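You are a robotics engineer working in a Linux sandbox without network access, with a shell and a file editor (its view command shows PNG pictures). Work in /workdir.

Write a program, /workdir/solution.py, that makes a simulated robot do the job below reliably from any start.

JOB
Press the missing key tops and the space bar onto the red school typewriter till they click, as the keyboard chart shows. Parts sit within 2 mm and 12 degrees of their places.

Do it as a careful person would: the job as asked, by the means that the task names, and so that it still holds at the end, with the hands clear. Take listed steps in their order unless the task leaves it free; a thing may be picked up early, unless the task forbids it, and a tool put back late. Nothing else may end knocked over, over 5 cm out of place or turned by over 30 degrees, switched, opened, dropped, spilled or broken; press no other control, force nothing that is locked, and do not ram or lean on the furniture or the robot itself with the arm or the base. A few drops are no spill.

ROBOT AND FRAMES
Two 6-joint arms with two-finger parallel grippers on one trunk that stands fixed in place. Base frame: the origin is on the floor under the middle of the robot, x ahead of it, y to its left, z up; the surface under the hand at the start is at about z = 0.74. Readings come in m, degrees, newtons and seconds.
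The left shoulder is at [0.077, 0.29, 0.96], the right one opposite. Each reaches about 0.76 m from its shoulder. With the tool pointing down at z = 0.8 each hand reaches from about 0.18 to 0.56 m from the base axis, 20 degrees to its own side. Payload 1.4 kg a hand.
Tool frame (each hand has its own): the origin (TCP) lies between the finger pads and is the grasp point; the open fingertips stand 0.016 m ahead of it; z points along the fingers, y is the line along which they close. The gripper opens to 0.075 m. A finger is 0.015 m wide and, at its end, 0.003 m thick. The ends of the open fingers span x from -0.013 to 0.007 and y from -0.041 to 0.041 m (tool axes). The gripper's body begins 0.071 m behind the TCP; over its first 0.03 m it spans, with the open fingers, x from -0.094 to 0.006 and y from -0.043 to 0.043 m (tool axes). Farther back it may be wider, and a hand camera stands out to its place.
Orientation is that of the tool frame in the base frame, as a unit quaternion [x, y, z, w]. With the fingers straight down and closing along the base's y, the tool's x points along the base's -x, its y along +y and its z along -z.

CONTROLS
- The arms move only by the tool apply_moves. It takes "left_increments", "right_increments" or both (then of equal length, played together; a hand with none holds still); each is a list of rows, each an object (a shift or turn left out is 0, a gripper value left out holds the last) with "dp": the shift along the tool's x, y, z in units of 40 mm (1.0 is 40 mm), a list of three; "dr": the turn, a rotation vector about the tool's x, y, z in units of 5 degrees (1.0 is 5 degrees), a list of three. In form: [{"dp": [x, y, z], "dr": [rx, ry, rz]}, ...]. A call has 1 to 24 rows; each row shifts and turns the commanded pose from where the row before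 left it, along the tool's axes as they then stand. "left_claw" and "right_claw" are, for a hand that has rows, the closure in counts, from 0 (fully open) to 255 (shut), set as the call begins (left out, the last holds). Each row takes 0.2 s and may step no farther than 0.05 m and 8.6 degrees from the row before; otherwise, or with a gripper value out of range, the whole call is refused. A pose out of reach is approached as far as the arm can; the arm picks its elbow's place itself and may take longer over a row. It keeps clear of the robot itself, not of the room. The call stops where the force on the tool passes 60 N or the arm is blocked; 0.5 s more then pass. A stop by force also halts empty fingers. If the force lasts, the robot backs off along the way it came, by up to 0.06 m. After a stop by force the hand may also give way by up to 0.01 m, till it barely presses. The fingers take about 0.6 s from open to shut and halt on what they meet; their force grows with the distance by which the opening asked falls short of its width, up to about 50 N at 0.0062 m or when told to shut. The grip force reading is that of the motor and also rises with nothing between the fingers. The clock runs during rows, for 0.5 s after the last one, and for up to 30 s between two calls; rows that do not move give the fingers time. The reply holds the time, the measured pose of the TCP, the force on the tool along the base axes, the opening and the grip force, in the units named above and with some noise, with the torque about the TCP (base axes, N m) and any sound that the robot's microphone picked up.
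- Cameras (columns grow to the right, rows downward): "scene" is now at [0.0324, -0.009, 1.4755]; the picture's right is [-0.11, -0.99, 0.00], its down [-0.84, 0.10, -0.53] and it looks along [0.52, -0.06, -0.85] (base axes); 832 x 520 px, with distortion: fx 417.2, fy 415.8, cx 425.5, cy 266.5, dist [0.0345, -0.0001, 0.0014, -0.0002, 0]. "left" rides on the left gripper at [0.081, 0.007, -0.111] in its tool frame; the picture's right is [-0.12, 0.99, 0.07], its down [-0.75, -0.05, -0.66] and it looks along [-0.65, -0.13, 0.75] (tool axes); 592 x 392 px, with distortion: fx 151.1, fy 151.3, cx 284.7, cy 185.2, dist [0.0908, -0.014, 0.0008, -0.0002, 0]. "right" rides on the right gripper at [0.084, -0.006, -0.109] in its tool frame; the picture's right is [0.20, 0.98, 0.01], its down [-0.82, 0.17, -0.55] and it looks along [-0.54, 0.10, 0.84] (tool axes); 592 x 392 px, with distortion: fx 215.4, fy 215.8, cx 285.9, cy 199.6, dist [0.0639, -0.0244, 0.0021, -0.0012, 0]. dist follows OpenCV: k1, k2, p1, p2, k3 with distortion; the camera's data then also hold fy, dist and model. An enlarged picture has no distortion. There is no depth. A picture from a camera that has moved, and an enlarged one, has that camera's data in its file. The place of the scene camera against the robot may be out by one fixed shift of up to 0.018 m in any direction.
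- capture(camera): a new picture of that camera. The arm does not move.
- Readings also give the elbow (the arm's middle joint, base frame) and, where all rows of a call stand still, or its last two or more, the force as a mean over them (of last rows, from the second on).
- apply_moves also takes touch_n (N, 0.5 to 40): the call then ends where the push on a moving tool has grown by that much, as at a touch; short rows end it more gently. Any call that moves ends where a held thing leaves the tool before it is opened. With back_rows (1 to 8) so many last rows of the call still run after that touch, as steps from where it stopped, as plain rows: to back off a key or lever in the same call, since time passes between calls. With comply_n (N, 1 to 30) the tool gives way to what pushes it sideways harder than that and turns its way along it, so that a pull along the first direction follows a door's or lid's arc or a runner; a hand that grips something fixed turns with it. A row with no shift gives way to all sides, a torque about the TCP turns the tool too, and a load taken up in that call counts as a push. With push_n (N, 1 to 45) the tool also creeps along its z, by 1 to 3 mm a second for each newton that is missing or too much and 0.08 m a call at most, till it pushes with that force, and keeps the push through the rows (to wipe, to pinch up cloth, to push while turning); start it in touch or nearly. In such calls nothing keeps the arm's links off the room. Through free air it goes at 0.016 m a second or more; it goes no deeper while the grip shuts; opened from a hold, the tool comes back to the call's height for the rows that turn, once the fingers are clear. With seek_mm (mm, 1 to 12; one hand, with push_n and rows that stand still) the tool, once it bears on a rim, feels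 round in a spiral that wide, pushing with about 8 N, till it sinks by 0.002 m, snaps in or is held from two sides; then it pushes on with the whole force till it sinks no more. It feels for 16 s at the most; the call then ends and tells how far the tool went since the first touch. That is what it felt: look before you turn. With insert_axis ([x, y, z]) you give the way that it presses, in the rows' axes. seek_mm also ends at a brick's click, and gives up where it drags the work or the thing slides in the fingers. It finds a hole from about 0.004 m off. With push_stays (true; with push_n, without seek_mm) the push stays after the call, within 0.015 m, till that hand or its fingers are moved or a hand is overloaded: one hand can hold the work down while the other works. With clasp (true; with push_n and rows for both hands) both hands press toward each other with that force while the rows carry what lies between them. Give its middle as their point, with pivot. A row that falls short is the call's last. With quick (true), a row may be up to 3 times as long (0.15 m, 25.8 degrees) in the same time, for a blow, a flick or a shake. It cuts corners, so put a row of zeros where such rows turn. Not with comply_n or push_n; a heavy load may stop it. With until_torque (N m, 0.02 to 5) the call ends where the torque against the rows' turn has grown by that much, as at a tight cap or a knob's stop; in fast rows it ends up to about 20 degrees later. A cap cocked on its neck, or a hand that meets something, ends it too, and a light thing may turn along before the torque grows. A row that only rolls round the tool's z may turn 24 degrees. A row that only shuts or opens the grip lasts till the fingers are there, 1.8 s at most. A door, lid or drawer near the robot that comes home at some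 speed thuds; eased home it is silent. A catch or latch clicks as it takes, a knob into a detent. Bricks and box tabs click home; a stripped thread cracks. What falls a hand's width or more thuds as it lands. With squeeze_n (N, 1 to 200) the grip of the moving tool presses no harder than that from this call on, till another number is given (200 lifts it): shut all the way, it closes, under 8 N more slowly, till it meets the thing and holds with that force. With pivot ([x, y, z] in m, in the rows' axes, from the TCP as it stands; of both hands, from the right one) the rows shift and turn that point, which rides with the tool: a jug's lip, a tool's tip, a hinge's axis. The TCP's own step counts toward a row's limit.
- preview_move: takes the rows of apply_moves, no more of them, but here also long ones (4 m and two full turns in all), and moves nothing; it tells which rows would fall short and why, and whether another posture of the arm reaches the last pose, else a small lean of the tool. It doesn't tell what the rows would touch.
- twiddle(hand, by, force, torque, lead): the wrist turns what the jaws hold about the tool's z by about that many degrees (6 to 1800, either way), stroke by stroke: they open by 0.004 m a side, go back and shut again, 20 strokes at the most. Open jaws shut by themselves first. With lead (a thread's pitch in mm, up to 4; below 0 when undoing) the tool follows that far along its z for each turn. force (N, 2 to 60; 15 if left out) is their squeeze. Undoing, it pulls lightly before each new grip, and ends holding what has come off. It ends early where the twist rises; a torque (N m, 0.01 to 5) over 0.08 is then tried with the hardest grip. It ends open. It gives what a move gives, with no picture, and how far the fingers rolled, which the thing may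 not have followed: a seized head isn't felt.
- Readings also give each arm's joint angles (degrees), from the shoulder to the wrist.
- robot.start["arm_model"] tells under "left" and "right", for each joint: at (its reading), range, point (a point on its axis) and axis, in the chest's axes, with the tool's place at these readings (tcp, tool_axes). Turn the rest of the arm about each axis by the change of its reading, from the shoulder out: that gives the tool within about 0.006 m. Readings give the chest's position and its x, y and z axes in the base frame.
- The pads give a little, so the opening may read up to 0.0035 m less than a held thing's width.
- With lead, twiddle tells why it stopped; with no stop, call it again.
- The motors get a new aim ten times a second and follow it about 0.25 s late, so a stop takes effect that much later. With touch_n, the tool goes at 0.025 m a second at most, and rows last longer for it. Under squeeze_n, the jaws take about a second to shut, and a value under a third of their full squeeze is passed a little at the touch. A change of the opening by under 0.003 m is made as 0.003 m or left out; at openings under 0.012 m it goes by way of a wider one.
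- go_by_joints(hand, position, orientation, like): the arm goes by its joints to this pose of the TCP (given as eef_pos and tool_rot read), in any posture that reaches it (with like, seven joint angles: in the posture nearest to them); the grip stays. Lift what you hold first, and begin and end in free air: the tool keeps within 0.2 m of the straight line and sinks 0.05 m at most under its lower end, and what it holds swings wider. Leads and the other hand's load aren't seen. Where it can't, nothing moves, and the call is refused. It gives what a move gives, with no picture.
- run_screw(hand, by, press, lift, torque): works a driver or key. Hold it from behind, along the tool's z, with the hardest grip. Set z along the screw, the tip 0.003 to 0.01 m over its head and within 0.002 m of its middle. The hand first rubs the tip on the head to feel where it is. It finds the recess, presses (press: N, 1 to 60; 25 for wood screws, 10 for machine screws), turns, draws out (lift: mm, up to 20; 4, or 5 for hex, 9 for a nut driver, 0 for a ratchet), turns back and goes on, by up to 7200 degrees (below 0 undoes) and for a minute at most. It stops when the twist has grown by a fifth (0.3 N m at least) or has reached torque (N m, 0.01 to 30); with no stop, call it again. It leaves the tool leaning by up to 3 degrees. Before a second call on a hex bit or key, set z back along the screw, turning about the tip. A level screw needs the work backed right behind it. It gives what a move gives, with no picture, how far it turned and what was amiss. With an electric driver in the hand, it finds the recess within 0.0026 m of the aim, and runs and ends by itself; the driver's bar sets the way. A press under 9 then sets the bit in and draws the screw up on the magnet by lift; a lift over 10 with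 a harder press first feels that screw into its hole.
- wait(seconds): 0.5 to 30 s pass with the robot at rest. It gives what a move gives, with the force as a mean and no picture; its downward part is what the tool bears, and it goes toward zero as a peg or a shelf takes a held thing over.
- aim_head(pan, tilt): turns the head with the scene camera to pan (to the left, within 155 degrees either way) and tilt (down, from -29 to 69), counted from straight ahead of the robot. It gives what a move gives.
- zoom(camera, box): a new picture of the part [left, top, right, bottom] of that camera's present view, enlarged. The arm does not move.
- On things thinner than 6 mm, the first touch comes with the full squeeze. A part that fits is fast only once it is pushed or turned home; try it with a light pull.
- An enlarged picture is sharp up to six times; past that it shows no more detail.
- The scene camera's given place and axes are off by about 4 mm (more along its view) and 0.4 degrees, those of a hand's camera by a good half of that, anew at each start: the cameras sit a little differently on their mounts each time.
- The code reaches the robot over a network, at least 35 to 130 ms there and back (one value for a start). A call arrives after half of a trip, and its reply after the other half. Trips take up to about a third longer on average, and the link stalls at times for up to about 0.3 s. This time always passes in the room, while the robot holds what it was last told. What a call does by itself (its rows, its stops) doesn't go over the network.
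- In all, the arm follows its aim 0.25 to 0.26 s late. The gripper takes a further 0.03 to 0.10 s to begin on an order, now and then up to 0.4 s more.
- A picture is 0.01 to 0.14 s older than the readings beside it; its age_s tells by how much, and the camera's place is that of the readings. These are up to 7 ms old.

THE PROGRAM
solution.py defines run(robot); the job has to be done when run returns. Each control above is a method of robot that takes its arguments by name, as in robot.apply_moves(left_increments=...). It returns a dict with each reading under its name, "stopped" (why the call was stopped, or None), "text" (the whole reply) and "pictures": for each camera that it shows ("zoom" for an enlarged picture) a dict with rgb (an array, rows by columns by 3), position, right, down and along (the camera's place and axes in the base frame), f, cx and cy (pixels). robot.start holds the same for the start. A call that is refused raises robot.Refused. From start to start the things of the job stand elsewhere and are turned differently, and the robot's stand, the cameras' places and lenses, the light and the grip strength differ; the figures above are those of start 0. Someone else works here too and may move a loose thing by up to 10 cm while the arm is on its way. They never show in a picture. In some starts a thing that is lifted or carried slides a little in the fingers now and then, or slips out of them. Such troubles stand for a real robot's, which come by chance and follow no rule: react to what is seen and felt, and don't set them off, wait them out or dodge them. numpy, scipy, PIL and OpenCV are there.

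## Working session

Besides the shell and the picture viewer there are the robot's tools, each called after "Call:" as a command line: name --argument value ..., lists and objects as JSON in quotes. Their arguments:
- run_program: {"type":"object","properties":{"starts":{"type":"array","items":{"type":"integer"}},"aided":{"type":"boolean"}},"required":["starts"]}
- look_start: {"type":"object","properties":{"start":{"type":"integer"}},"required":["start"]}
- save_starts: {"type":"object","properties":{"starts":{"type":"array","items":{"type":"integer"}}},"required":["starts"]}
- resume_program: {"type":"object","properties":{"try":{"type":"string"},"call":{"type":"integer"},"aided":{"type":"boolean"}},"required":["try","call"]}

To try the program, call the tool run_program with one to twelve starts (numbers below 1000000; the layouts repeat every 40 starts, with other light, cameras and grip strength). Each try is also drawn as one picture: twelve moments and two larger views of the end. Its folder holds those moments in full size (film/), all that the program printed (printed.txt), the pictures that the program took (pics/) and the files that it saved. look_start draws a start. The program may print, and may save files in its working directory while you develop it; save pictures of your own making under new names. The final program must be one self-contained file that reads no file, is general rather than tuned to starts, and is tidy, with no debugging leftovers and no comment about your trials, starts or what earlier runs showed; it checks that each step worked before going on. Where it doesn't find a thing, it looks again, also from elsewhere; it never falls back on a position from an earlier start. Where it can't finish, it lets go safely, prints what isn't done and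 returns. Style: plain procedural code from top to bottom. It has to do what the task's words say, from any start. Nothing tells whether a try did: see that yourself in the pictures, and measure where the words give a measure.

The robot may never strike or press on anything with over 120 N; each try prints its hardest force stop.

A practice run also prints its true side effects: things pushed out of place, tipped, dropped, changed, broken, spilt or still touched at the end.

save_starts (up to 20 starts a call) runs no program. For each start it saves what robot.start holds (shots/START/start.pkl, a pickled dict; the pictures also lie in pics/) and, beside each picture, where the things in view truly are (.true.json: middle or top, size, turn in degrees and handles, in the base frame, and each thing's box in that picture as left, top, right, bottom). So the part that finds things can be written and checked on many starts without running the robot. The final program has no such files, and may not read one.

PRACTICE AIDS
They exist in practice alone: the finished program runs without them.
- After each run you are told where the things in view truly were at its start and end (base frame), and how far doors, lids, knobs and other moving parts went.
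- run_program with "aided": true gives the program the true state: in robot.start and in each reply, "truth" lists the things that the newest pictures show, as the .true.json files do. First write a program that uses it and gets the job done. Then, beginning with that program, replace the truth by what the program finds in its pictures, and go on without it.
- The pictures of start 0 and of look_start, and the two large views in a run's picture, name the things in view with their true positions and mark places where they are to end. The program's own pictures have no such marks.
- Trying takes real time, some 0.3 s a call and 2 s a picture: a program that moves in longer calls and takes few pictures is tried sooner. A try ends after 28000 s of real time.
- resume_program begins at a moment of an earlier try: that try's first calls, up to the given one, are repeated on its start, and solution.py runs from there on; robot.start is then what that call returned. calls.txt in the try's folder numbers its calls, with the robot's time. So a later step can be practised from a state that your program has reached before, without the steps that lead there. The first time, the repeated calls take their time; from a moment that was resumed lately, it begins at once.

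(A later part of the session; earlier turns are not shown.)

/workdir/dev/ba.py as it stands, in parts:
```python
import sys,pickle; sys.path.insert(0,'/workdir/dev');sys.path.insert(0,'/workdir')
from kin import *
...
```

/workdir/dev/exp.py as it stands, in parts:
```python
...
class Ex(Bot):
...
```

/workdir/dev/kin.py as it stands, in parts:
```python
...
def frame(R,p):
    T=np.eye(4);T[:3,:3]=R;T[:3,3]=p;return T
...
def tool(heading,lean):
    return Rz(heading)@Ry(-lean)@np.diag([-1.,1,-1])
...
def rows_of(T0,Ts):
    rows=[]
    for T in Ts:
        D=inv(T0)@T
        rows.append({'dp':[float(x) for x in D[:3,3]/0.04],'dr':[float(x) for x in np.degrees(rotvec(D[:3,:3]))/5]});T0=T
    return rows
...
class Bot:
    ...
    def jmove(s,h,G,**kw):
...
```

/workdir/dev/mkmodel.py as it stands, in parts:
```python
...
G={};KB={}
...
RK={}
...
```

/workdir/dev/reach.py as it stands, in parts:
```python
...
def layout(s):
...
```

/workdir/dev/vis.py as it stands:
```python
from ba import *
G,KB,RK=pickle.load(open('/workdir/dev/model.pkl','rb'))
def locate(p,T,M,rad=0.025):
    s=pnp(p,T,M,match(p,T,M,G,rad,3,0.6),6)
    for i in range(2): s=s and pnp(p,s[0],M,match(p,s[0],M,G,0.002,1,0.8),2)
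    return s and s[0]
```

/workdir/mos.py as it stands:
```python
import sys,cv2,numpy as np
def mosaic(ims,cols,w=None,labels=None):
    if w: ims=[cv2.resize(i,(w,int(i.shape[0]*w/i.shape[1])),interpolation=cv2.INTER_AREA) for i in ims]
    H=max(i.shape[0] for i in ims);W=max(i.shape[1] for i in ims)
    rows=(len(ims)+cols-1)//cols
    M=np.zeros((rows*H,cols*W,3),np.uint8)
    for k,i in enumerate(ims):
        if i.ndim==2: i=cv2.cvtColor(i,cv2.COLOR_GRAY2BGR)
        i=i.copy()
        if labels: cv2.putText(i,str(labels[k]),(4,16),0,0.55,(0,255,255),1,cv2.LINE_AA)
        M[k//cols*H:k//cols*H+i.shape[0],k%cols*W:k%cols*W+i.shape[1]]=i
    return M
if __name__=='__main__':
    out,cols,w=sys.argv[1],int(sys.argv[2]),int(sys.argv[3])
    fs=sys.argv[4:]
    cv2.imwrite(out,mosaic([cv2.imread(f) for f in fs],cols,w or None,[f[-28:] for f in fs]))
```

View /workdir/tmp/a.png

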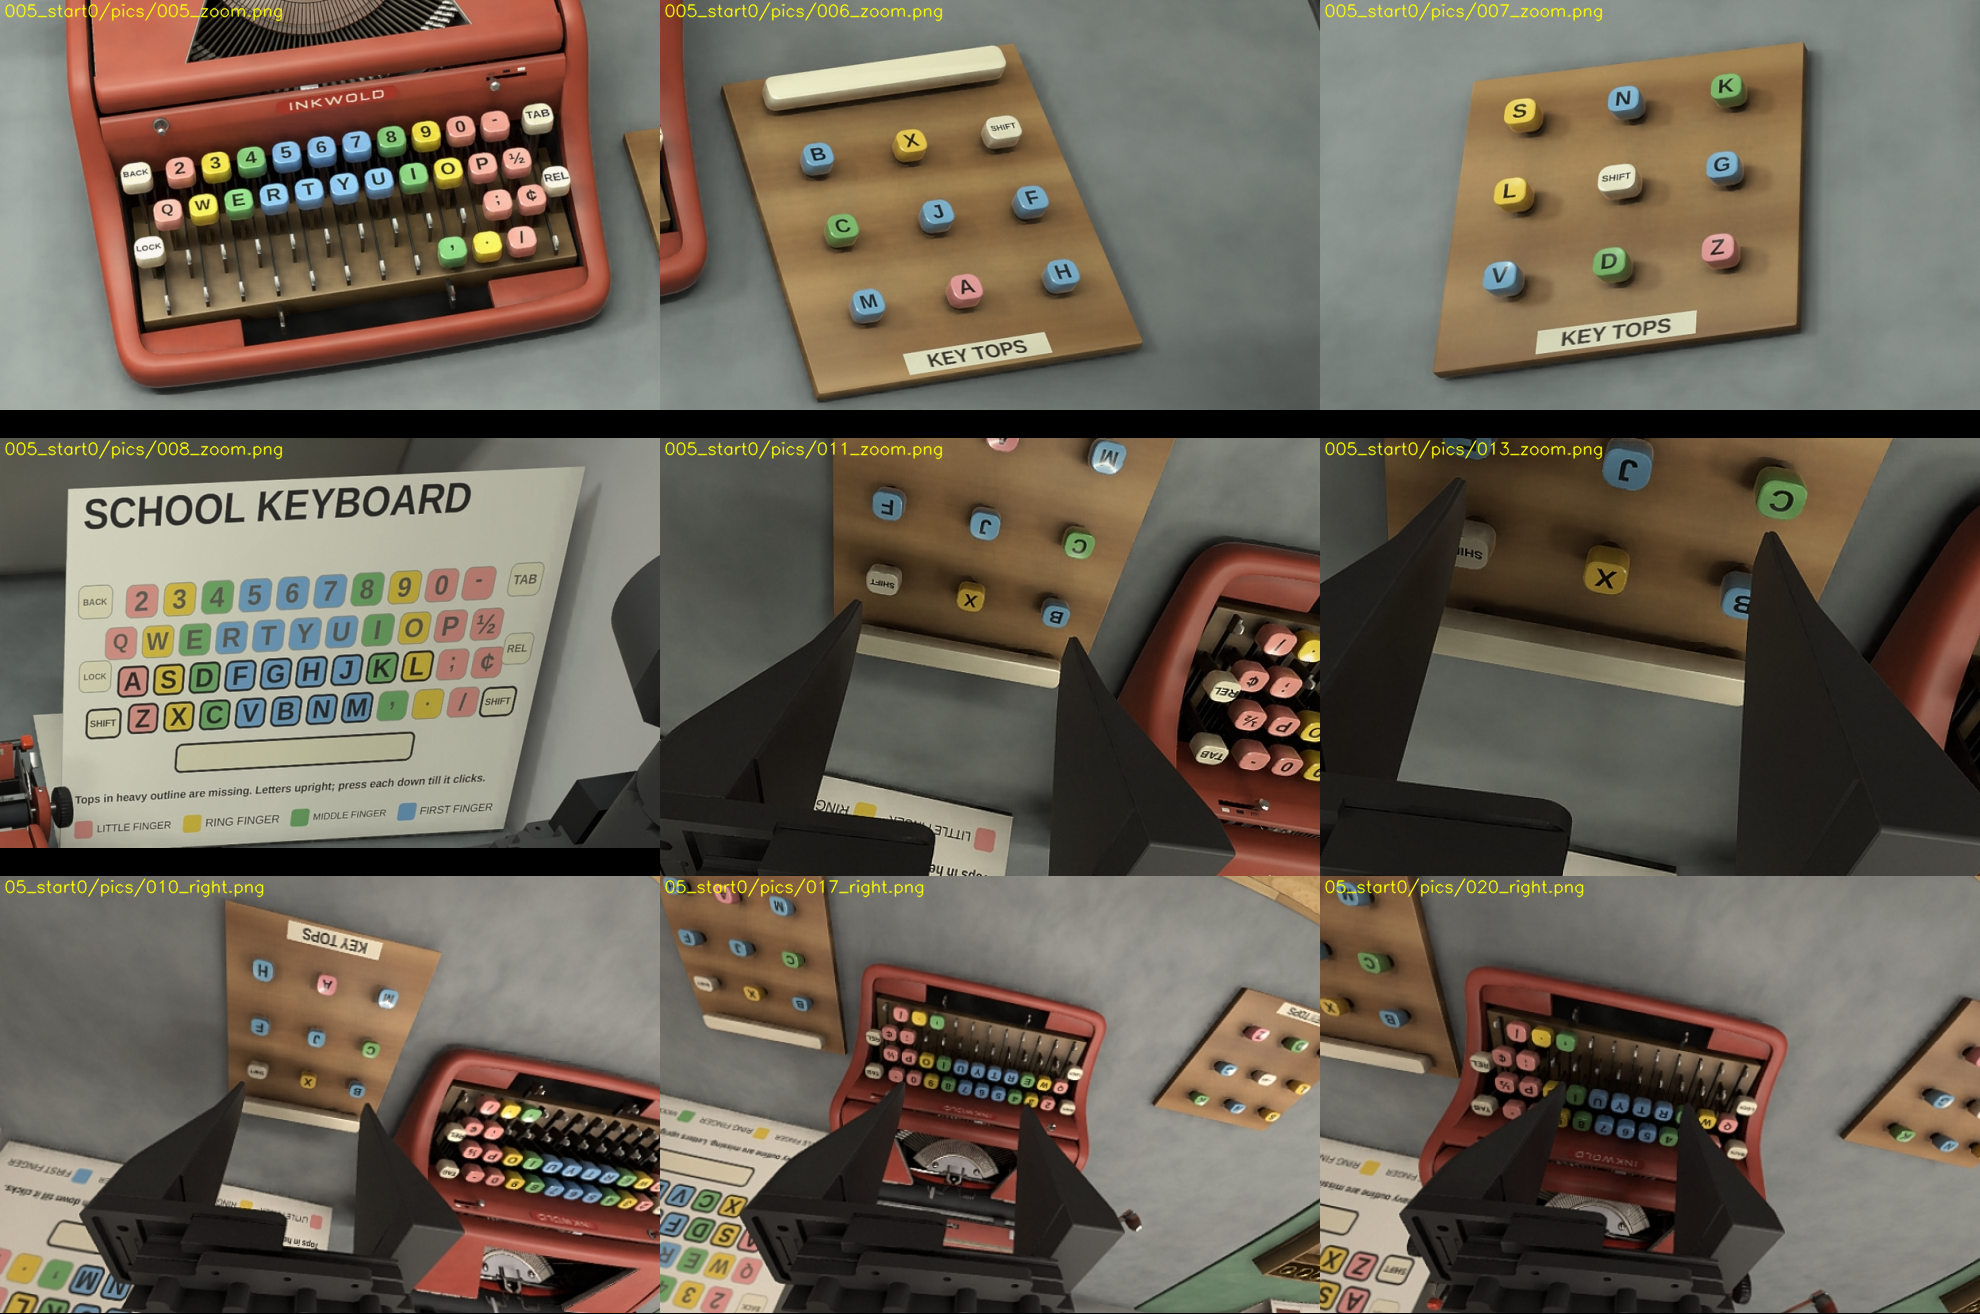

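```bash
cd /workdir && cat > solution.py <<'E'
import sys,pickle,time; sys.path.insert(0,'/workdir/dev')
from exp import *
def run(robot):
    t0=time.time();print('t0',t0%1000)
    b=Ex(robot);h='right'
    b.jmove('left',frame(tool(45,10),[0.24,0.48,1.0]))
    b.jmove(h,frame(tool(0,20),[0.45,-0.3,0.92]))
    def ok(T):
        A=T.copy();A[0,3]=0.45
        r=robot.preview_move(right_increments=rows_of(b.T(h),[A,T]))
        return r['text']
    print(ok(frame(tool(0,28),[0.44,-0.3,0.775])));print(ok(frame(tool(0,28),[0.2,-0.3,0.775])))
    good=ok(frame(tool(0,28),[0.44,-0.3,0.775]))
    for hd,l,y,z in [(0,28,-.3,.775),(0,20,-.3,.775),(0,40,-.3,.775),(0,0,-.3,.775),(0,28,-.3,.83),(0,28,-.3,.9),(0,28,0,.79),(0,20,0,.79),(90,28,-.3,.775),(90,0,-.3,.775),(-90,28,-.3,.775),(90,28,0,.79),(65,28,-.3,.775),(-65,28,-.3,.775)]:
        lo,hi=0.15,0.44;why=''
        for i in range(6):
            m=(lo+hi)/2;t=ok(frame(tool(hd,l),[m,y,z]))
            if 'short' in t and t!=good: lo=m;why=t
            else: hi=m
        print(hd,l,y,z,round(hi,3),why[-230:-100].replace('\n',' '))
    print('t1',time.time()%1000)
E
cd dev; python3 - <<'E'
from reach import *
for s in range(40):
    sc,W,R=layout(s)
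    f=lambda T:'(%.2f %5.2f %4.0f)'%(T[0,3],T[1,3],(np.degrees(np.arctan2(T[1,0],T[0,0]))+270)%360-180)
    st=pickle.load(open(f'../shots/{s}/start.pkl','rb'))
    print(s,'%.3f'%sc,f(W),*[h[0]+f(R[h]) for h in R],np.round(st['left_eef_pos'],2),np.round(st['right_eef_pos'],2))
E
```

```text
0 1.000 (0.54 -0.04    3) l(0.41  0.27    1) r(0.42 -0.30    3) [0.31 0.13 1.  ] [ 0.26 -0.1   1.  ]
1 0.943 (0.45 -0.12    4) l(0.36  0.17    2) r(0.36 -0.40   24) [0.27 0.01 1.01] [ 0.32 -0.23  1.01]
2 1.003 (0.57  0.03   18) l(0.43  0.28   22) r(0.47 -0.29    3) [0.3  0.14 1.  ] [ 0.26 -0.1   1.02]
3 0.966 (0.58  0.05  -95) l(0.37  0.36   -3) r(0.38 -0.25   10) [0.31 0.13 0.99] [ 0.26 -0.07  0.99]
4 0.969 (0.53 -0.08  -10) l(0.44  0.18  -17) r(0.35 -0.39    8) [0.27 0.02 0.99] [ 0.33 -0.22  0.99]
5 0.957 (0.54 -0.01   -2) l(0.42  0.28    5) r(0.43 -0.31    4) [0.26 0.09 1.01] [ 0.31 -0.12  1.01]
6 0.971 (0.50  0.03   15) l(0.38  0.31   -8) r(0.34 -0.29   -4) [0.3  0.15 1.  ] [ 0.3  -0.14  1.  ]
7 0.980 (0.48  0.03  -15) l(0.38  0.29   -5) r(0.36 -0.26   -4) [0.26 0.09 1.  ] [ 0.26 -0.09  1.  ]
8 0.963 (0.67 -0.09  -15) l(0.55  0.19  -12) r(0.49 -0.36  -10) [0.28 0.43 1.01] [ 0.3  -0.15  1.01]
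9 1.000 (0.56 -0.09   -4) l(0.45  0.19   11) r(0.42 -0.38   12) [0.29 0.42 1.  ] [ 0.23 -0.5   1.  ]
10 0.957 (0.61  0.05   -5) l(0.50  0.40   -6) r(0.49 -0.23   16) [0.29 0.16 1.01] [ 0.28 -0.44  1.01]
11 0.943 (0.51 -0.04  -25) l(0.41  0.23  -17) r(0.36 -0.32  -11) [0.26 0.08 1.  ] [ 0.33 -0.22  1.  ]
12 0.997 (0.60  0.03    8) l(0.50  0.33   15) r(0.50 -0.25  -25) [0.25 0.47 1.01] [ 0.27 -0.45  1.01]
13 0.983 (0.55 -0.03  -16) l(0.43  0.26    7) r(0.48 -0.35   12) [0.31 0.13 1.01] [ 0.25 -0.48  1.01]
14 0.991 (0.46  0.04  -90) l(0.46  0.35  -11) r(0.40 -0.20    0) [0.29 0.16 1.01] [ 0.26 -0.07  1.01]
15 0.971 (0.63 -0.01  -13) l(0.51  0.30    0) r(0.48 -0.29  -21) [0.26 0.46 1.01] [ 0.26 -0.47  1.01]
16 0.989 (0.69  0.06  -90) l(0.48  0.35  -10) r(0.50 -0.26   -4) [0.31 0.14 1.  ] [ 0.27 -0.45  1.  ]
17 0.954 (0.37  0.44  124) r(0.45  0.08   53) [0.28 0.37 1.  ] [ 0.31 -0.3   0.88]
18 1.009 (0.56 -0.07    4) l(0.43  0.19    8) r(0.47 -0.36   -2) [0.27 0.05 1.  ] [ 0.23 -0.49  1.03]
19 0.986 (0.69 -0.01  159) l(0.43  0.19  -12) r(0.34 -0.38   -1) [0.28 0.44 1.01] [ 0.33 -0.22  1.01]
20 1.009 (0.66 -0.09   -5) l(0.54  0.22  -24) r(0.50 -0.38    1) [0.28 0.43 1.01] [ 0.29 -0.16  1.01]
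21 0.957 (0.63 -0.05   15) l(0.50  0.22    0) r(0.51 -0.34  -16) [0.28 0.44 1.  ] [ 0.24 -0.48  1.  ]
22 0.977 (0.53  0.04  -16) l(0.39  0.33   13) r(0.41 -0.23    0) [0.29 0.17 1.  ] [ 0.26 -0.07  1.  ]
23 0.997 (0.66 -0.08  -15) l(0.53  0.20   18) r(0.51 -0.37  -10) [0.28 0.43 1.  ] [ 0.23 -0.49  1.  ]
24 0.937 (0.65  0.13   -9) l(0.52  0.37   27) r(0.55 -0.22   10) [0.24 0.49 1.  ] [ 0.28 -0.43  1.  ]
25 0.937 (0.59 -0.09  -23) l(0.48  0.18   13) r(0.38 -0.38   -8) [0.29 0.42 1.  ] [ 0.31 -0.24  1.  ]
26 0.991 (0.50  0.05   13) l(0.38  0.31  -12) r(0.43 -0.25   15) [0.29 0.16 1.  ] [ 0.27 -0.07  1.  ]
27 0.980 (0.67  0.00  -89) l(0.49  0.26  -10) r(0.49 -0.31   -3) [0.27 0.45 1.  ] [ 0.25 -0.47  1.  ]
28 0.934 (0.64 -0.06    3) l(0.50  0.21    5) r(0.51 -0.36   -9) [0.28 0.43 1.01] [ 0.3  -0.14  1.01]
29 0.940 (0.65 -0.09   -6) l(0.56  0.16  -14) r(0.47 -0.36   15) [0.28 0.42 0.99] [ 0.23 -0.49  0.99]
30 0.966 (0.64  0.10   24) l(0.49  0.37   -5) r(0.53 -0.25  -14) [0.24 0.49 1.01] [ 0.28 -0.44  1.01]
31 0.934 (0.54 -0.02   -2) l(0.44  0.28   13) r(0.36 -0.32   14) [0.3  0.14 1.  ] [ 0.31 -0.13  1.  ]
32 0.991 (0.62 -0.04   17) l(0.47  0.22   -8) r(0.53 -0.33    0) [0.27 0.44 1.  ] [ 0.25 -0.48  1.01]
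33 0.991 (0.61  0.03 -167) l(0.33  0.28    1) r(0.35 -0.32    1) [0.31 0.13 1.  ] [ 0.31 -0.11  1.  ]
34 1.006 (0.51  0.06   64) l(0.46  0.34    4) r(0.44 -0.24   -6) [0.3  0.15 1.02] [ 0.26 -0.07  1.  ]
35 0.954 (0.51  0.01    6) l(0.39  0.27    3) r(0.34 -0.32   -2) [0.26 0.08 1.  ] [ 0.3  -0.15  1.  ]
36 0.940 (0.48 -0.06  -14) l(0.42  0.25   -2) r(0.33 -0.33   -4) [0.26 0.07 1.  ] [ 0.28 -0.18  1.  ]
37 0.977 (0.65 -0.03  -91) l(0.45  0.27  -17) r(0.41 -0.31   -2) [0.26 0.08 1.  ] [ 0.3  -0.15  1.  ]
38 0.957 (0.53 -0.05  -10) l(0.40  0.22  -14) r(0.37 -0.32    7) [0.28 0.44 1.01] [ 0.29 -0.16  1.01]
39 0.949 (0.55  0.01   11) l(0.52  0.31    2) r(0.51 -0.27  -12) [0.31 0.13 1.  ] [ 0.26 -0.46  1.  ]
```

Call:
run_program --starts '[0,5,6]' --aided true

```text
start 0: the program ran to its end; ended at 17 s after 89 calls; force stops 0; side effects: none; picture: runs/014_start0/film.png
truly, at the start (base frame, m): red school typewriter middle [0.537, -0.037, 0.816], turned -87.0 degrees; space bar middle [0.507, -0.298, 0.762], turned -87.0 degrees; letter a key top middle [0.383, -0.304, 0.761], turned -87.0 degrees; letter s key top middle [0.452, 0.314, 0.761], turned -89.0 degrees; letter d key top middle [0.37, 0.265, 0.761], turned -89.0 degrees; letter f key top middle [0.426, -0.349, 0.761], turned -87.0 degrees; letter g key top middle [0.413, 0.218, 0.761], turned -89.0 degrees; letter h key top middle [0.385, -0.351, 0.761], turned -87.0 degrees; letter j key top middle [0.424, -0.302, 0.761], turned -87.0 degrees; letter k key top middle [0.454, 0.219, 0.761], turned -89.0 degrees; letter l key top middle [0.411, 0.313, 0.761], turned -89.0 degrees; letter z key top middle [0.371, 0.217, 0.761], turned -89.0 degrees; letter x key top middle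 [0.465, -0.3, 0.761], turned -87.0 degrees; letter c key top middle [0.422, -0.255, 0.761], turned -87.0 degrees; letter v key top middle [0.369, 0.312, 0.761], turned -89.0 degrees; letter b key top middle [0.463, -0.252, 0.761], turned -87.0 degrees
truly, at the end (base frame, m): red school typewriter middle [0.537, -0.037, 0.816], turned -87.0 degrees; space bar middle [0.507, -0.298, 0.762], turned -87.0 degrees; letter a key top middle [0.383, -0.304, 0.761], turned -87.0 degrees; letter s key top middle [0.452, 0.314, 0.761], turned -89.0 degrees; letter d key top middle [0.37, 0.265, 0.761], turned -89.0 degrees; letter f key top middle [0.426, -0.349, 0.761], turned -87.0 degrees; letter g key top middle [0.413, 0.218, 0.761], turned -89.0 degrees; letter h key top middle [0.385, -0.351, 0.761], turned -87.0 degrees; letter j key top middle [0.424, -0.302, 0.761], turned -87.0 degrees; letter k key top middle [0.454, 0.219, 0.761], turned -89.0 degrees; letter l key top middle [0.411, 0.313, 0.761], turned -89.0 degrees; letter z key top middle [0.371, 0.217, 0.761], turned -89.0 degrees; letter x key top middle [0.465, -0.3, 0.761], turned -87.0 degrees; letter c key top middle [0.422, -0.255, 0.761], turned -87.0 degrees; letter v key top middle [0.369, 0.312, 0.761], turned -89.0 degrees; letter b key top middle [0.463, -0.252, 0.761], turned -87.0 degrees
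t0 613.1879274845123
every row is in reach
right hand would fall short: row 2 (row 2: the arm would meet the robot's body; short by 0.111 m and 0.0 degrees; no clear posture reaches the last pose from here; it does with the tool turned by [0.0, 30.0, 0.0] degrees about the base axes)
0 28 -0.3 0.775 0.309 uld fall short: row 2 (row 2: the arm would meet the robot's body; short by 0.006 m and 0.0 degrees; no clear posture reaches the 
0 20 -0.3 0.775 0.3 ld fall short: row 2 (row 2: the arm would meet the robot's body; short by 0.006 m and 0.0 degrees; no clear posture reaches the l
0 40 -0.3 0.775 0.318 uld fall short: row 2 (row 2: the arm would meet the robot's body; short by 0.007 m and 0.0 degrees; no clear posture reaches the 
0 0 -0.3 0.775 0.204 uld fall short: row 2 (row 2: the arm would meet the robot's body; short by 0.004 m and 0.0 degrees; no clear posture reaches the 
0 28 -0.3 0.83 0.25 uld fall short: row 2 (row 2: the arm would meet the robot's body; short by 0.007 m and 0.0 degrees; no clear posture reaches the 
0 28 -0.3 0.9 0.277 uld fall short: row 2 (row 2: the arm would meet the robot's body; short by 0.004 m and 0.0 degrees; no clear posture reaches the 
0 28 0 0.79 0.309 uld fall short: row 2 (row 2: the arm would meet the robot's body; short by 0.008 m and 0.0 degrees; no clear posture reaches the 
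0 20 0 0.79 0.281 ld fall short: row 2 (row 2: the arm would meet the robot's body; short by 0.007 m and 0.0 degrees; no clear posture reaches the l
90 28 -0.3 0.775 0.227 ould fall short: row 2 (row 2: the arm would meet the robot's body; short by 0.006 m and 0.0 degrees; no clear posture reaches the
90 0 -0.3 0.775 0.227 uld fall short: row 2 (row 2: the arm would meet the robot's body; short by 0.006 m and 0.0 degrees; no clear posture reaches the 
-90 28 -0.3 0.775 0.227 ould fall short: row 2 (row 2: the arm would meet the robot's body; short by 0.004 m and 0.0 degrees; no clear posture reaches the
90 28 0 0.79 0.227 ould fall short: row 2 (row 2: the arm would meet the robot's body; short by 0.006 m and 0.0 degrees; no clear posture reaches the
65 28 -0.3 0.775 0.232 ould fall short: row 2 (row 2: the arm would meet the robot's body; short by 0.007 m and 0.0 degrees; no clear posture reaches the
-65 28 -0.3 0.775 0.241 uld fall short: row 2 (row 2: the arm would meet the robot's body; short by 0.008 m and 0.0 degrees; no clear posture reaches the 
t1 625.2404956817627

start 5: the program ran to its end; ended at 16 s after 89 calls; force stops 0; side effects: none; picture: runs/014_start5/film.png
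truly, at the start (base frame, m): red school typewriter middle [0.544, -0.013, 0.817], turned -92.0 degrees; space bar middle [0.507, -0.308, 0.765], turned 94.0 degrees; letter a key top middle [0.388, -0.317, 0.765], turned -86.0 degrees; letter s key top middle [0.456, 0.327, 0.765], turned -85.0 degrees; letter d key top middle [0.382, 0.274, 0.765], turned -85.0 degrees; letter f key top middle [0.431, -0.359, 0.765], turned -86.0 degrees; letter g key top middle [0.425, 0.232, 0.765], turned -85.0 degrees; letter h key top middle [0.392, -0.362, 0.765], turned -86.0 degrees; letter j key top middle [0.428, -0.314, 0.765], turned -86.0 degrees; letter k key top middle [0.465, 0.236, 0.765], turned -85.0 degrees; letter l key top middle [0.417, 0.323, 0.765], turned -85.0 degrees; letter z key top middle [0.386, 0.228, 0.765], turned -85.0 degrees; letter x key top middle [0.467, -0.311, 0.765], turned -86.0 degrees; letter c key top middle [0.424, -0.269, 0.765], turned -86.0 degrees; letter v key top middle [0.377, 0.319, 0.765], turned -85.0 degrees; letter b key top middle [0.464, -0.266, 0.765], turned -86.0 degrees
truly, at the end (base frame, m): red school typewriter middle [0.544, -0.013, 0.817], turned -92.0 degrees; space bar middle [0.507, -0.308, 0.765], turned 94.0 degrees; letter a key top middle [0.388, -0.317, 0.765], turned -86.0 degrees; letter s key top middle [0.456, 0.327, 0.765], turned -85.0 degrees; letter d key top middle [0.382, 0.274, 0.765], turned -85.0 degrees; letter f key top middle [0.431, -0.359, 0.765], turned -86.0 degrees; letter g key top middle [0.425, 0.232, 0.765], turned -85.0 degrees; letter h key top middle [0.392, -0.362, 0.765], turned -86.0 degrees; letter j key top middle [0.428, -0.314, 0.765], turned -86.0 degrees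; letter k key top middle [0.465, 0.236, 0.765], turned -85.0 degrees; letter l key top middle [0.417, 0.323, 0.765], turned -85.0 degrees; letter z key top middle [0.386, 0.228, 0.765], turned -85.0 degrees; letter x key top middle [0.467, -0.311, 0.765], turned -86.0 degrees; letter c key top middle [0.424, -0.269, 0.765], turned -86.0 degrees; letter v key top middle [0.377, 0.319, 0.765], turned -85.0 degrees; letter b key top middle [0.464, -0.266, 0.765], turned -86.0 degrees
t0 621.3954980373383
every row is in reach
right hand would fall short: row 2 (row 2: the arm would meet the robot's body; short by 0.111 m and 0.0 degrees; no clear posture reaches the last pose from here; it does with the tool turned by [0.0, 30.0, 0.0] degrees about the base axes)
0 28 -0.3 0.775 0.309 uld fall short: row 2 (row 2: the arm would meet the robot's body; short by 0.008 m and 0.0 degrees; no clear posture reaches the 
0 20 -0.3 0.775 0.3 ld fall short: row 2 (row 2: the arm would meet the robot's body; short by 0.007 m and 0.0 degrees; no clear posture reaches the l
0 40 -0.3 0.775 0.318 uld fall short: row 2 (row 2: the arm would meet the robot's body; short by 0.007 m and 0.0 degrees; no clear posture reaches the 
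0 0 -0.3 0.775 0.204 uld fall short: row 2 (row 2: the arm would meet the robot's body; short by 0.004 m and 0.0 degrees; no clear posture reaches the 
0 28 -0.3 0.83 0.25 uld fall short: row 2 (row 2: the arm would meet the robot's body; short by 0.007 m and 0.0 degrees; no clear posture reaches the 
0 28 -0.3 0.9 0.277 uld fall short: row 2 (row 2: the arm would meet the robot's body; short by 0.004 m and 0.0 degrees; no clear posture reaches the 
0 28 0 0.79 0.313 uld fall short: row 2 (row 2: the arm would meet the robot's body; short by 0.004 m and 0.0 degrees; no clear posture reaches the 
0 20 0 0.79 0.281 ld fall short: row 2 (row 2: the arm would meet the robot's body; short by 0.007 m and 0.0 degrees; no clear posture reaches the l
90 28 -0.3 0.775 0.227 ould fall short: row 2 (row 2: the arm would meet the robot's body; short by 0.006 m and 0.0 degrees; no clear posture reaches the
90 0 -0.3 0.775 0.227 uld fall short: row 2 (row 2: the arm would meet the robot's body; short by 0.006 m and 0.0 degrees; no clear posture reaches the 
-90 28 -0.3 0.775 0.227 ould fall short: row 2 (row 2: the arm would meet the robot's body; short by 0.006 m and 0.0 degrees; no clear posture reaches the
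90 28 0 0.79 0.227 ould fall short: row 2 (row 2: the arm would meet the robot's body; short by 0.007 m and 0.0 degrees; no clear posture reaches the
65 28 -0.3 0.775 0.232 ould fall short: row 2 (row 2: the arm would meet the robot's body; short by 0.008 m and 0.0 degrees; no clear posture reaches the
-65 28 -0.3 0.775 0.245 uld fall short: row 2 (row 2: the arm would meet the robot's body; short by 0.004 m and 0.0 degrees; no clear posture reaches the 
t1 633.3667690753937

start 6: the program ran to its end; ended at 15 s after 89 calls; force stops 0; side effects: none; picture: runs/014_start6/film.png
truly, at the start (base frame, m): red school typewriter middle [0.498, 0.033, 0.815], turned -75.0 degrees; space bar middle [0.423, -0.291, 0.762], turned -94.0 degrees; letter a key top middle [0.302, -0.282, 0.762], turned -94.0 degrees; letter s key top middle [0.424, 0.347, 0.762], turned -98.0 degrees; letter d key top middle [0.337, 0.313, 0.762], turned -98.0 degrees; letter f key top middle [0.339, -0.331, 0.762], turned -94.0 degrees; letter g key top middle [0.37, 0.262, 0.762], turned -98.0 degrees; letter h key top middle [0.299, -0.328, 0.762], turned -94.0 degrees; letter j key top middle [0.343, -0.285, 0.762], turned -94.0 degrees; letter k key top middle [0.41, 0.256, 0.762], turned -98.0 degrees; letter l key top middle [0.384, 0.353, 0.762], turned -98.0 degrees; letter z key top middle [0.33, 0.268, 0.762], turned -98.0 degrees; letter x key top middle [0.383, -0.288, 0.762], turned -94.0 degrees; letter c key top middle [0.346, -0.239, 0.762], turned -94.0 degrees; letter v key top middle [0.344, 0.359, 0.762], turned -98.0 degrees; letter b key top middle [0.386, -0.242, 0.762], turned -94.0 degrees
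truly, at the end (base frame, m): red school typewriter middle [0.498, 0.033, 0.815], turned -75.0 degrees; space bar middle [0.423, -0.291, 0.762], turned -94.0 degrees; letter a key top middle [0.302, -0.282, 0.762], turned -94.0 degrees; letter s key top middle [0.424, 0.347, 0.762], turned -98.0 degrees; letter d key top middle [0.337, 0.313, 0.762], turned -98.0 degrees; letter f key top middle [0.339, -0.331, 0.762], turned -94.0 degrees; letter g key top middle [0.37, 0.262, 0.762], turned -98.0 degrees; letter h key top middle [0.299, -0.328, 0.762], turned -94.0 degrees; letter j key top middle [0.343, -0.285, 0.762], turned -94.0 degrees; letter k key top middle [0.41, 0.256, 0.762], turned -98.0 degrees; letter l key top middle [0.384, 0.353, 0.762], turned -98.0 degrees; letter z key top middle [0.33, 0.268, 0.762], turned -98.0 degrees; letter x key top middle [0.383, -0.288, 0.762], turned -94.0 degrees; letter c key top middle [0.346, -0.239, 0.762], turned -94.0 degrees; letter v key top middle [0.344, 0.359, 0.762], turned -98.0 degrees; letter b key top middle [0.386, -0.242, 0.762], turned -94.0 degrees
t0 624.229498386383
every row is in reach
right hand would fall short: row 2 (row 2: the arm would meet the robot's body; short by 0.112 m and 0.0 degrees; no clear posture reaches the last pose from here; it does with the tool turned by [0.0, 30.0, 0.0] degrees about the base axes)
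0 28 -0.3 0.775 0.309 uld fall short: row 2 (row 2: the arm would meet the robot's body; short by 0.008 m and 0.0 degrees; no clear posture reaches the 
0 20 -0.3 0.775 0.3 ld fall short: row 2 (row 2: the arm would meet the robot's body; short by 0.007 m and 0.0 degrees; no clear posture reaches the l
0 40 -0.3 0.775 0.322 uld fall short: row 2 (row 2: the arm would meet the robot's body; short by 0.004 m and 0.0 degrees; no clear posture reaches the 
0 0 -0.3 0.775 0.204 uld fall short: row 2 (row 2: the arm would meet the robot's body; short by 0.004 m and 0.0 degrees; no clear posture reaches the 
0 28 -0.3 0.83 0.25 uld fall short: row 2 (row 2: the arm would meet the robot's body; short by 0.006 m and 0.0 degrees; no clear posture reaches the 
0 28 -0.3 0.9 0.277 uld fall short: row 2 (row 2: the arm would meet the robot's body; short by 0.004 m and 0.0 degrees; no clear posture reaches the 
0 28 0 0.79 0.313 uld fall short: row 2 (row 2: the arm would meet the robot's body; short by 0.004 m and 0.0 degrees; no clear posture reaches the 
0 20 0 0.79 0.286 ld fall short: row 2 (row 2: the arm would meet the robot's body; short by 0.005 m and 0.0 degrees; no clear posture reaches the l
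90 28 -0.3 0.775 0.227 ould fall short: row 2 (row 2: the arm would meet the robot's body; short by 0.006 m and 0.0 degrees; no clear posture reaches the
90 0 -0.3 0.775 0.227 uld fall short: row 2 (row 2: the arm would meet the robot's body; short by 0.006 m and 0.0 degrees; no clear posture reaches the 
-90 28 -0.3 0.775 0.227 ould fall short: row 2 (row 2: the arm would meet the robot's body; short by 0.006 m and 0.0 degrees; no clear posture reaches the
90 28 0 0.79 0.227 ould fall short: row 2 (row 2: the arm would meet the robot's body; short by 0.007 m and 0.0 degrees; no clear posture reaches the
65 28 -0.3 0.775 0.236 ould fall short: row 2 (row 2: the arm would meet the robot's body; short by 0.004 m and 0.0 degrees; no clear posture reaches the
-65 28 -0.3 0.775 0.245 uld fall short: row 2 (row 2: the arm would meet the robot's body; short by 0.005 m and 0.0 degrees; no clear posture reaches the 
t1 635.2605836391449
```

```bash
cd /workdir/dev && cat stems.py mkmodel.py; python3 - <<'E'
from reach import *
o=[]
for s in range(40):
    sc,W,R=layout(s)
    for f in glob.glob(f'/workdir/shots/{s}/pics/*.true.json'):
        for t in json.load(open(f))['things']:
            if t['name']=='space bar': b=t
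    o.append(np.r_[(inv(R['right'])@np.r_[b['centre'],1])[:3]/sc*1000,np.array(b['size'])/sc*1000,(b['yaw']-np.degrees(np.arctan2(R['right'][1,0],R['right'][0,0]))+90)%360-90])
o=np.array(o);print(np.median(o,0),o.std(0));print(o[:,6].round());print(o[o[:,6]>90].mean(0),o[o[:,6]<90].mean(0))
for k,v in KB.items(): print(k,(v*1000).round(2),end='; ')
print()
for h in RK:
  for k,v in RK[h].items(): print(k,(v*1000).round(2),end='; ')
  print()
m=pickle.load(open('m2.pkl','rb'));print([type(x) for x in m],{k:v.shape for k,v in m[1].items()})
m2=pickle.load(open('r1.pkl','rb'));print(type(m2),len(m2))
cv2.imwrite('/workdir/tmp/a.png',mosaic([np.clip(g*200,0,255).astype(np.uint8) for g in list(G.values())+list(m[1].values())],12))
E
```

```text
from ba import *
M,G,Ts,obs=pickle.load(open('/workdir/dev/m2.pkl','rb'))
L=[q['pictures']['zoom'] for q in pickle.load(open('/workdir/runs/005_start0/log.pkl','rb'))]
P=[L[0],L[7],L[8]]+pickle.load(open('/workdir/runs/006_start0/log.pkl','rb'))[:37]
S={n:np.array([83.1-18*(9-i),-86.3,41]) for i,n in enumerate('ASDFGHJKL')}
S.update({n:np.array([55.48-18.37*(7-i),-106,32]) for i,n in enumerate('ZXCVBNM')})
S.update(sl=np.array([-94,-107,32.]),sr=np.array([110,-107,32.]),b0=np.array([-40,-125,27.]),b1=np.array([50.5,-125,27.]))
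for n in S:
    X=S[n]/1000
    for it in range(3):
        ob=[]
        for i in Ts:
            uv=proj(P[i],Ts[i],X);s=P[i]['f']/(Ts[i]@np.r_[X,1])[2];r=int(s*0.0045);u,v=uv.round().astype(int)
            g=gray(P[i])[max(v-r,0):v+r+1,max(u-r,0):u+r+1]
            if g.shape!=(2*r+1,2*r+1) or s<2400: continue
            g=cv2.GaussianBlur(g,(0,0),1)
            if g.max()<np.median(g)*1.8+10: continue
            m=g>0.5*(g.max()+np.median(g))
            if m[0].any() or m[-1].any() or m[:,0].any() or m[:,-1].any() or m.sum()<5e-6*s*s: continue
            ys,xs=np.nonzero(m);ob.append((i,np.array([xs.mean()+u-r,ys.mean()+v-r])))
        if len(ob)<2: break
        s=least_squares(lambda x:np.r_[np.concatenate([proj(P[i],Ts[i],x)-uv for i,uv in ob]),(x[2]-S[n][2]/1000)*2000],X,loss='soft_l1',f_scale=0.3);X=s.x
    print(n,(X*1000).round(2),len(ob))
from ba import *
M,B,Ts,obs=pickle.load(open('m2.pkl','rb'))
R=pickle.load(open('r1.pkl','rb'))
def crop(b,nx,ny,dx=0,dy=0): return cv2.getRectSubPix(b,(2*nx+1,2*ny+1),(b.shape[1]//2+dx*10,b.shape[0]//2-dy*10))
G={};KB={}
for n in '234567890QERTYUIOP':
    d=(-2.34,1.02) if n=='6' else (0,0)
    G[n]=crop(B[n],46,46,*d);KB[n]=M[n]+np.r_[d,0]/1000
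for n in('half','cent',';',',','/'): G[n]=crop(B[n],46,46);KB[n]=M[n]
RK={}
for h in('left','right'):
    m,b=R[h][:2];RK[h]={}
    for i,n in enumerate(m):
        if i<9:
            c=np.array([(i%3-1)*0.0473,(1-i//3)*0.0414,0]);RK[h][n]=c
            G[n]=crop(b[n],*((68,28) if n=='SHIFT' else (46,46)),*((c-m[n])[:2]*1000 if n in 'JG' else (0,0)))
        else:
            G[n]=crop(b[n],90,48);RK[h][n]=R['right'][0][n]
pickle.dump((G,KB,RK),open('model.pkl','wb'))
[ -0.04028554  82.99949034  -4.4936629  124.52430972  14.99235474  10.92200779 180.        ] [ 0.56255854  0.27775938  0.51867931  0.3305295   0.27271431  0.31716443 86.91371799]
[  0. 180.   0. 180. 180. 180.   0.   0.   0. 180. 180. 180. 180.   0.   0. 180.   0. 167. 180. 180. 180.   0.   0. 180.   0. 180.   0. 180. 180. 180. 180. 180. 180.   0. 180. 180.   0. 180.   0.
 180.]
[ -0.16693778  82.96916596  -4.06658979 124.53650468  15.02383819  10.81056254 179.48      ] [  0.00477392  82.95896344  -4.34526165 124.66091657  15.0337307   10.93124196   0.        ]
2 [-77.85 -48.86  66.38]; 3 [-59.32 -48.81  66.36]; 4 [-40.71 -48.77  66.37]; 5 [-22.24 -48.75  66.38]; 6 [ -3.75 -48.74  66.39]; 7 [ 14.74 -48.73  66.4 ]; 8 [ 33.25 -48.72  66.38]; 9 [ 51.71 -48.69  66.37]; 0 [ 70.18 -48.67  66.36]; Q [-87.21 -67.68  57.42]; E [-50.22 -67.72  57.43]; R [-31.87 -67.76  57.44]; T [-13.63 -67.78  57.45]; Y [  4.83 -67.74  57.45]; U [ 23.15 -67.8   57.47]; I [ 41.52 -67.84  57.44]; O [ 59.99 -67.87  57.44]; P [ 78.49 -67.84  57.44]; half [ 96.69 -67.85  57.43]; cent [101.06 -86.26  48.44]; ; [ 83.09 -86.33  48.43]; , [  55.48 -105.24   39.41]; / [  92.21 -105.29   39.54]; 
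S [-47.3  41.4   0. ]; N [ 0.  41.4  0. ]; K [47.3 41.4  0. ]; L [-47.3   0.    0. ]; SHIFT [0. 0. 0.]; G [47.3  0.   0. ]; V [-47.3 -41.4   0. ]; D [  0.  -41.4   0. ]; Z [ 47.3 -41.4   0. ]; KEY [-16.02 -69.33 -15.13]; TO [  2.87 -69.22 -15.14]; PS [ 17.55 -69.19 -15.17]; 
B [-47.3  41.4   0. ]; X [ 0.  41.4  0. ]; SHIFT [47.3 41.4  0. ]; C [-47.3   0.    0. ]; J [0. 0. 0.]; F [47.3  0.   0. ]; M [-47.3 -41.4   0. ]; A [  0.  -41.4   0. ]; H [ 47.3 -41.4   0. ]; KEY [-16.02 -69.33 -15.13]; TO [  2.87 -69.22 -15.14]; PS [ 17.55 -69.19 -15.17]; 
[<class 'dict'>, <class 'dict'>, <class 'dict'>, <class 'dict'>] {'BACK': (181, 201), '2': (181, 201), '3': (181, 201), '4': (181, 201), '5': (181, 201), '6': (181, 201), '7': (181, 201), '8': (181, 201), '9': (181, 201), '0': (181, 201), '-': (181, 201), 'TAB': (181, 201), 'Q': (181, 201), 'W': (181, 201), 'E': (181, 201), 'R': (181, 201), 'T': (181, 201), 'Y': (181, 201), 'U': (181, 201), 'I': (181, 201), 'O': (181, 201), 'P': (181, 201), 'half': (181, 201), 'LOCK': (181, 201), ';': (181, 201), 'cent': (181, 201), 'REL': (181, 201), ',': (181, 201), '.': (181, 201), '/': (181, 201)}
<class 'dict'> 2
```

View /workdir/tmp/a.png

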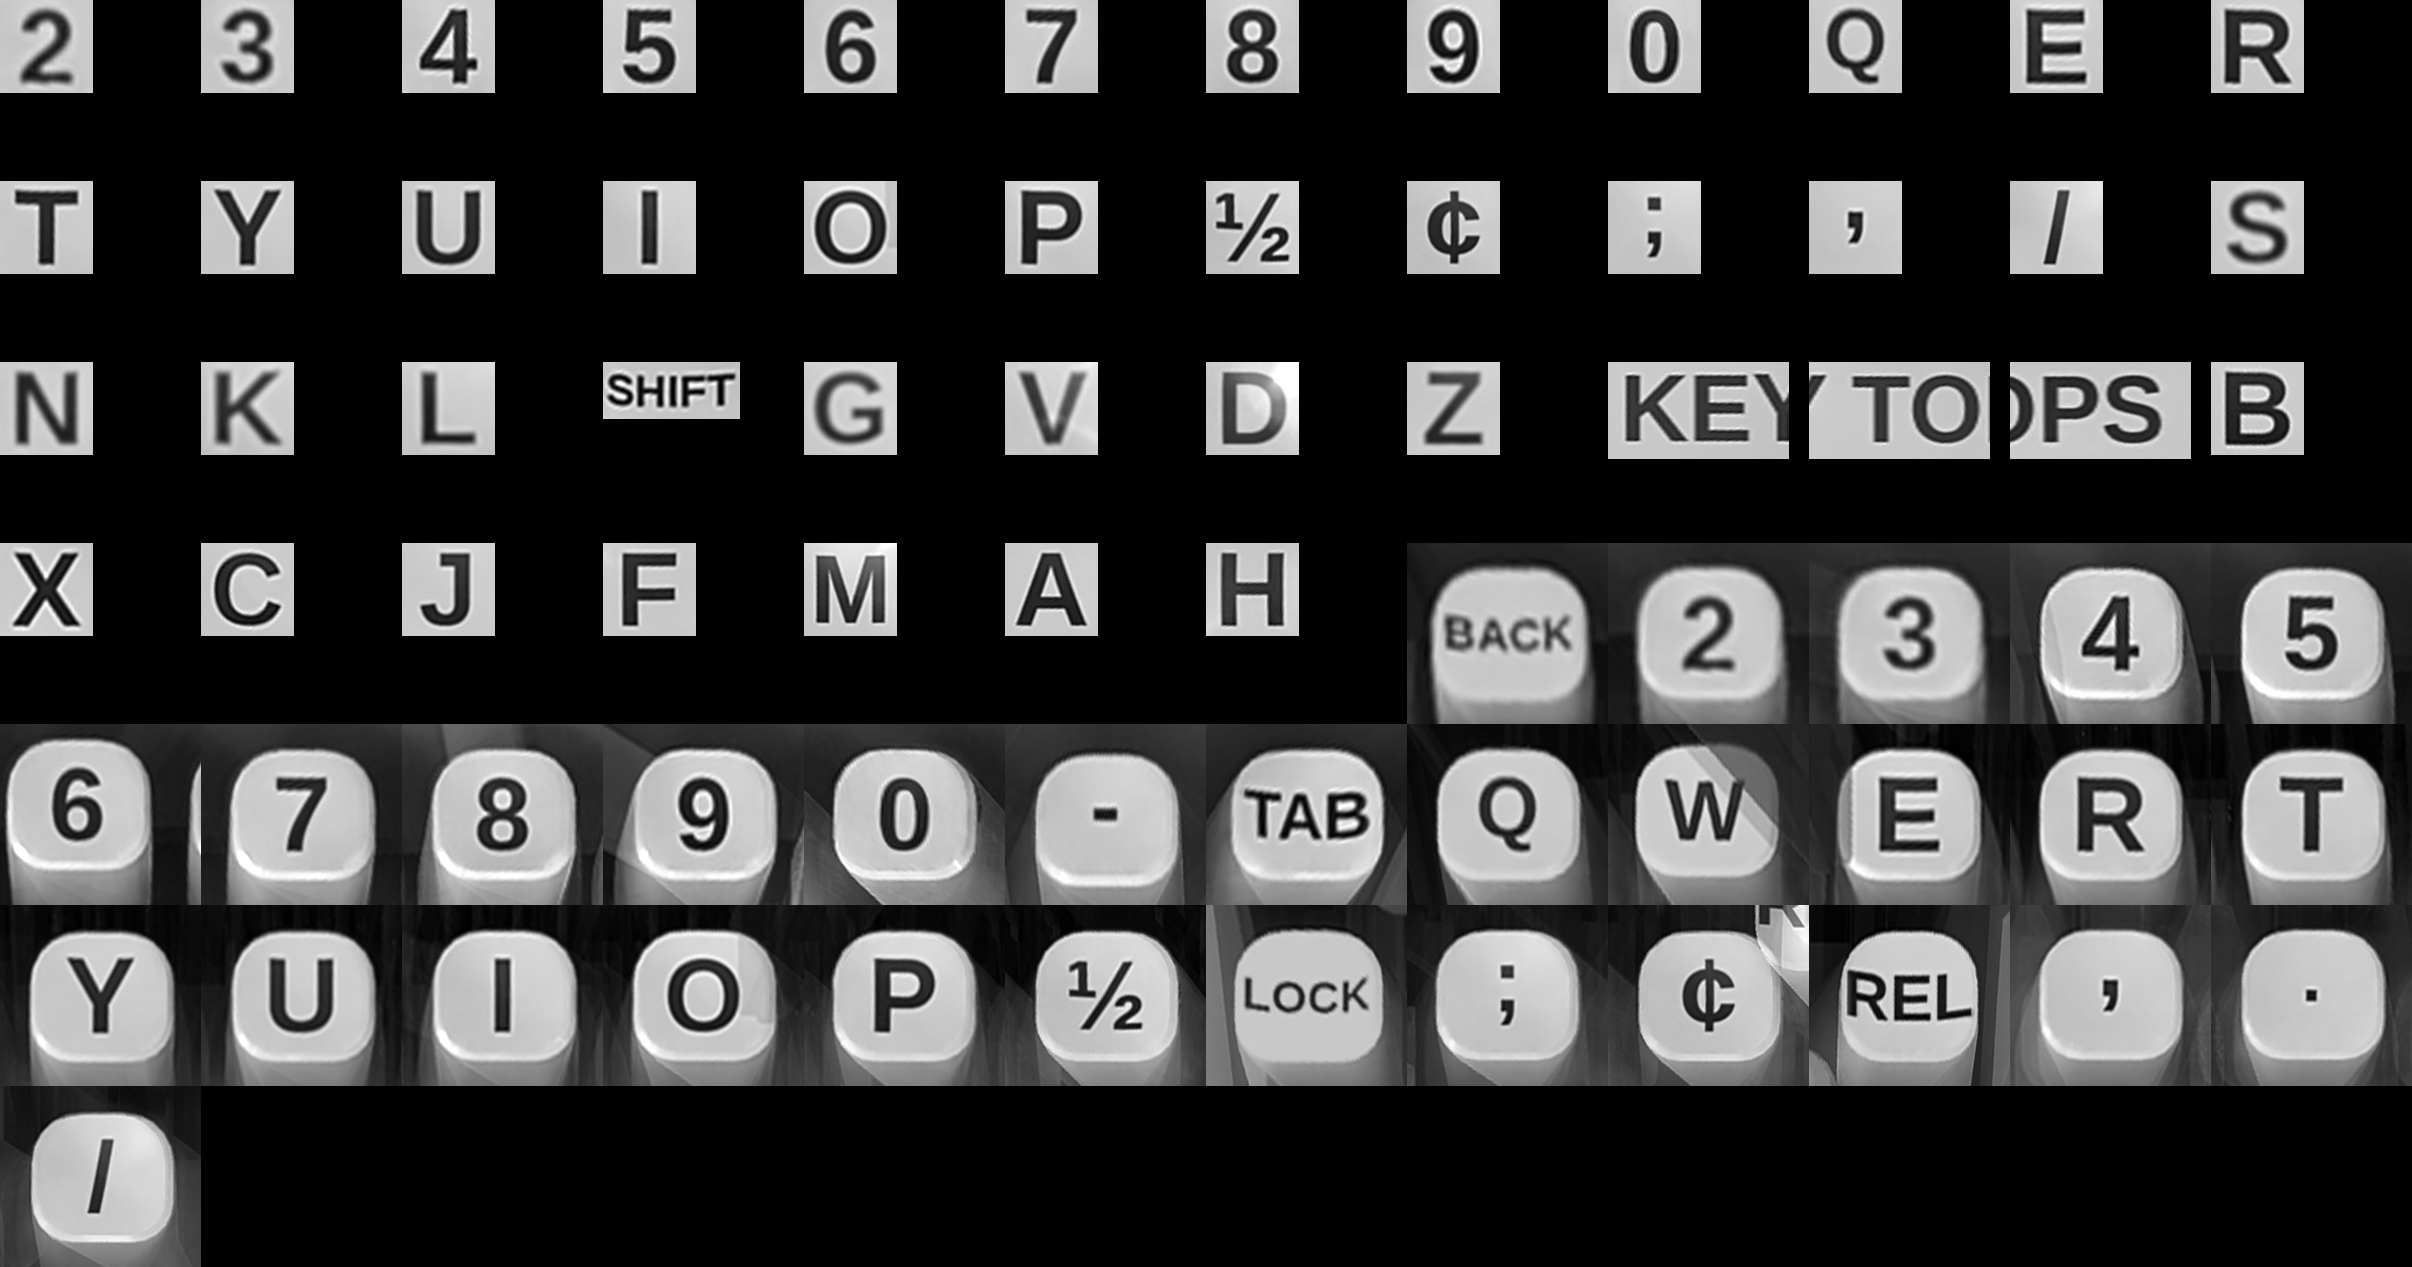

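```bash
cd /workdir; ls runs/010_start0/pics/*.png | wc -l; python3 mos.py tmp/a.png 4 480 $(ls runs/010_start0/pics/*zoom.png | awk 'NR%3==0' | head -20)
```

```text
117
```

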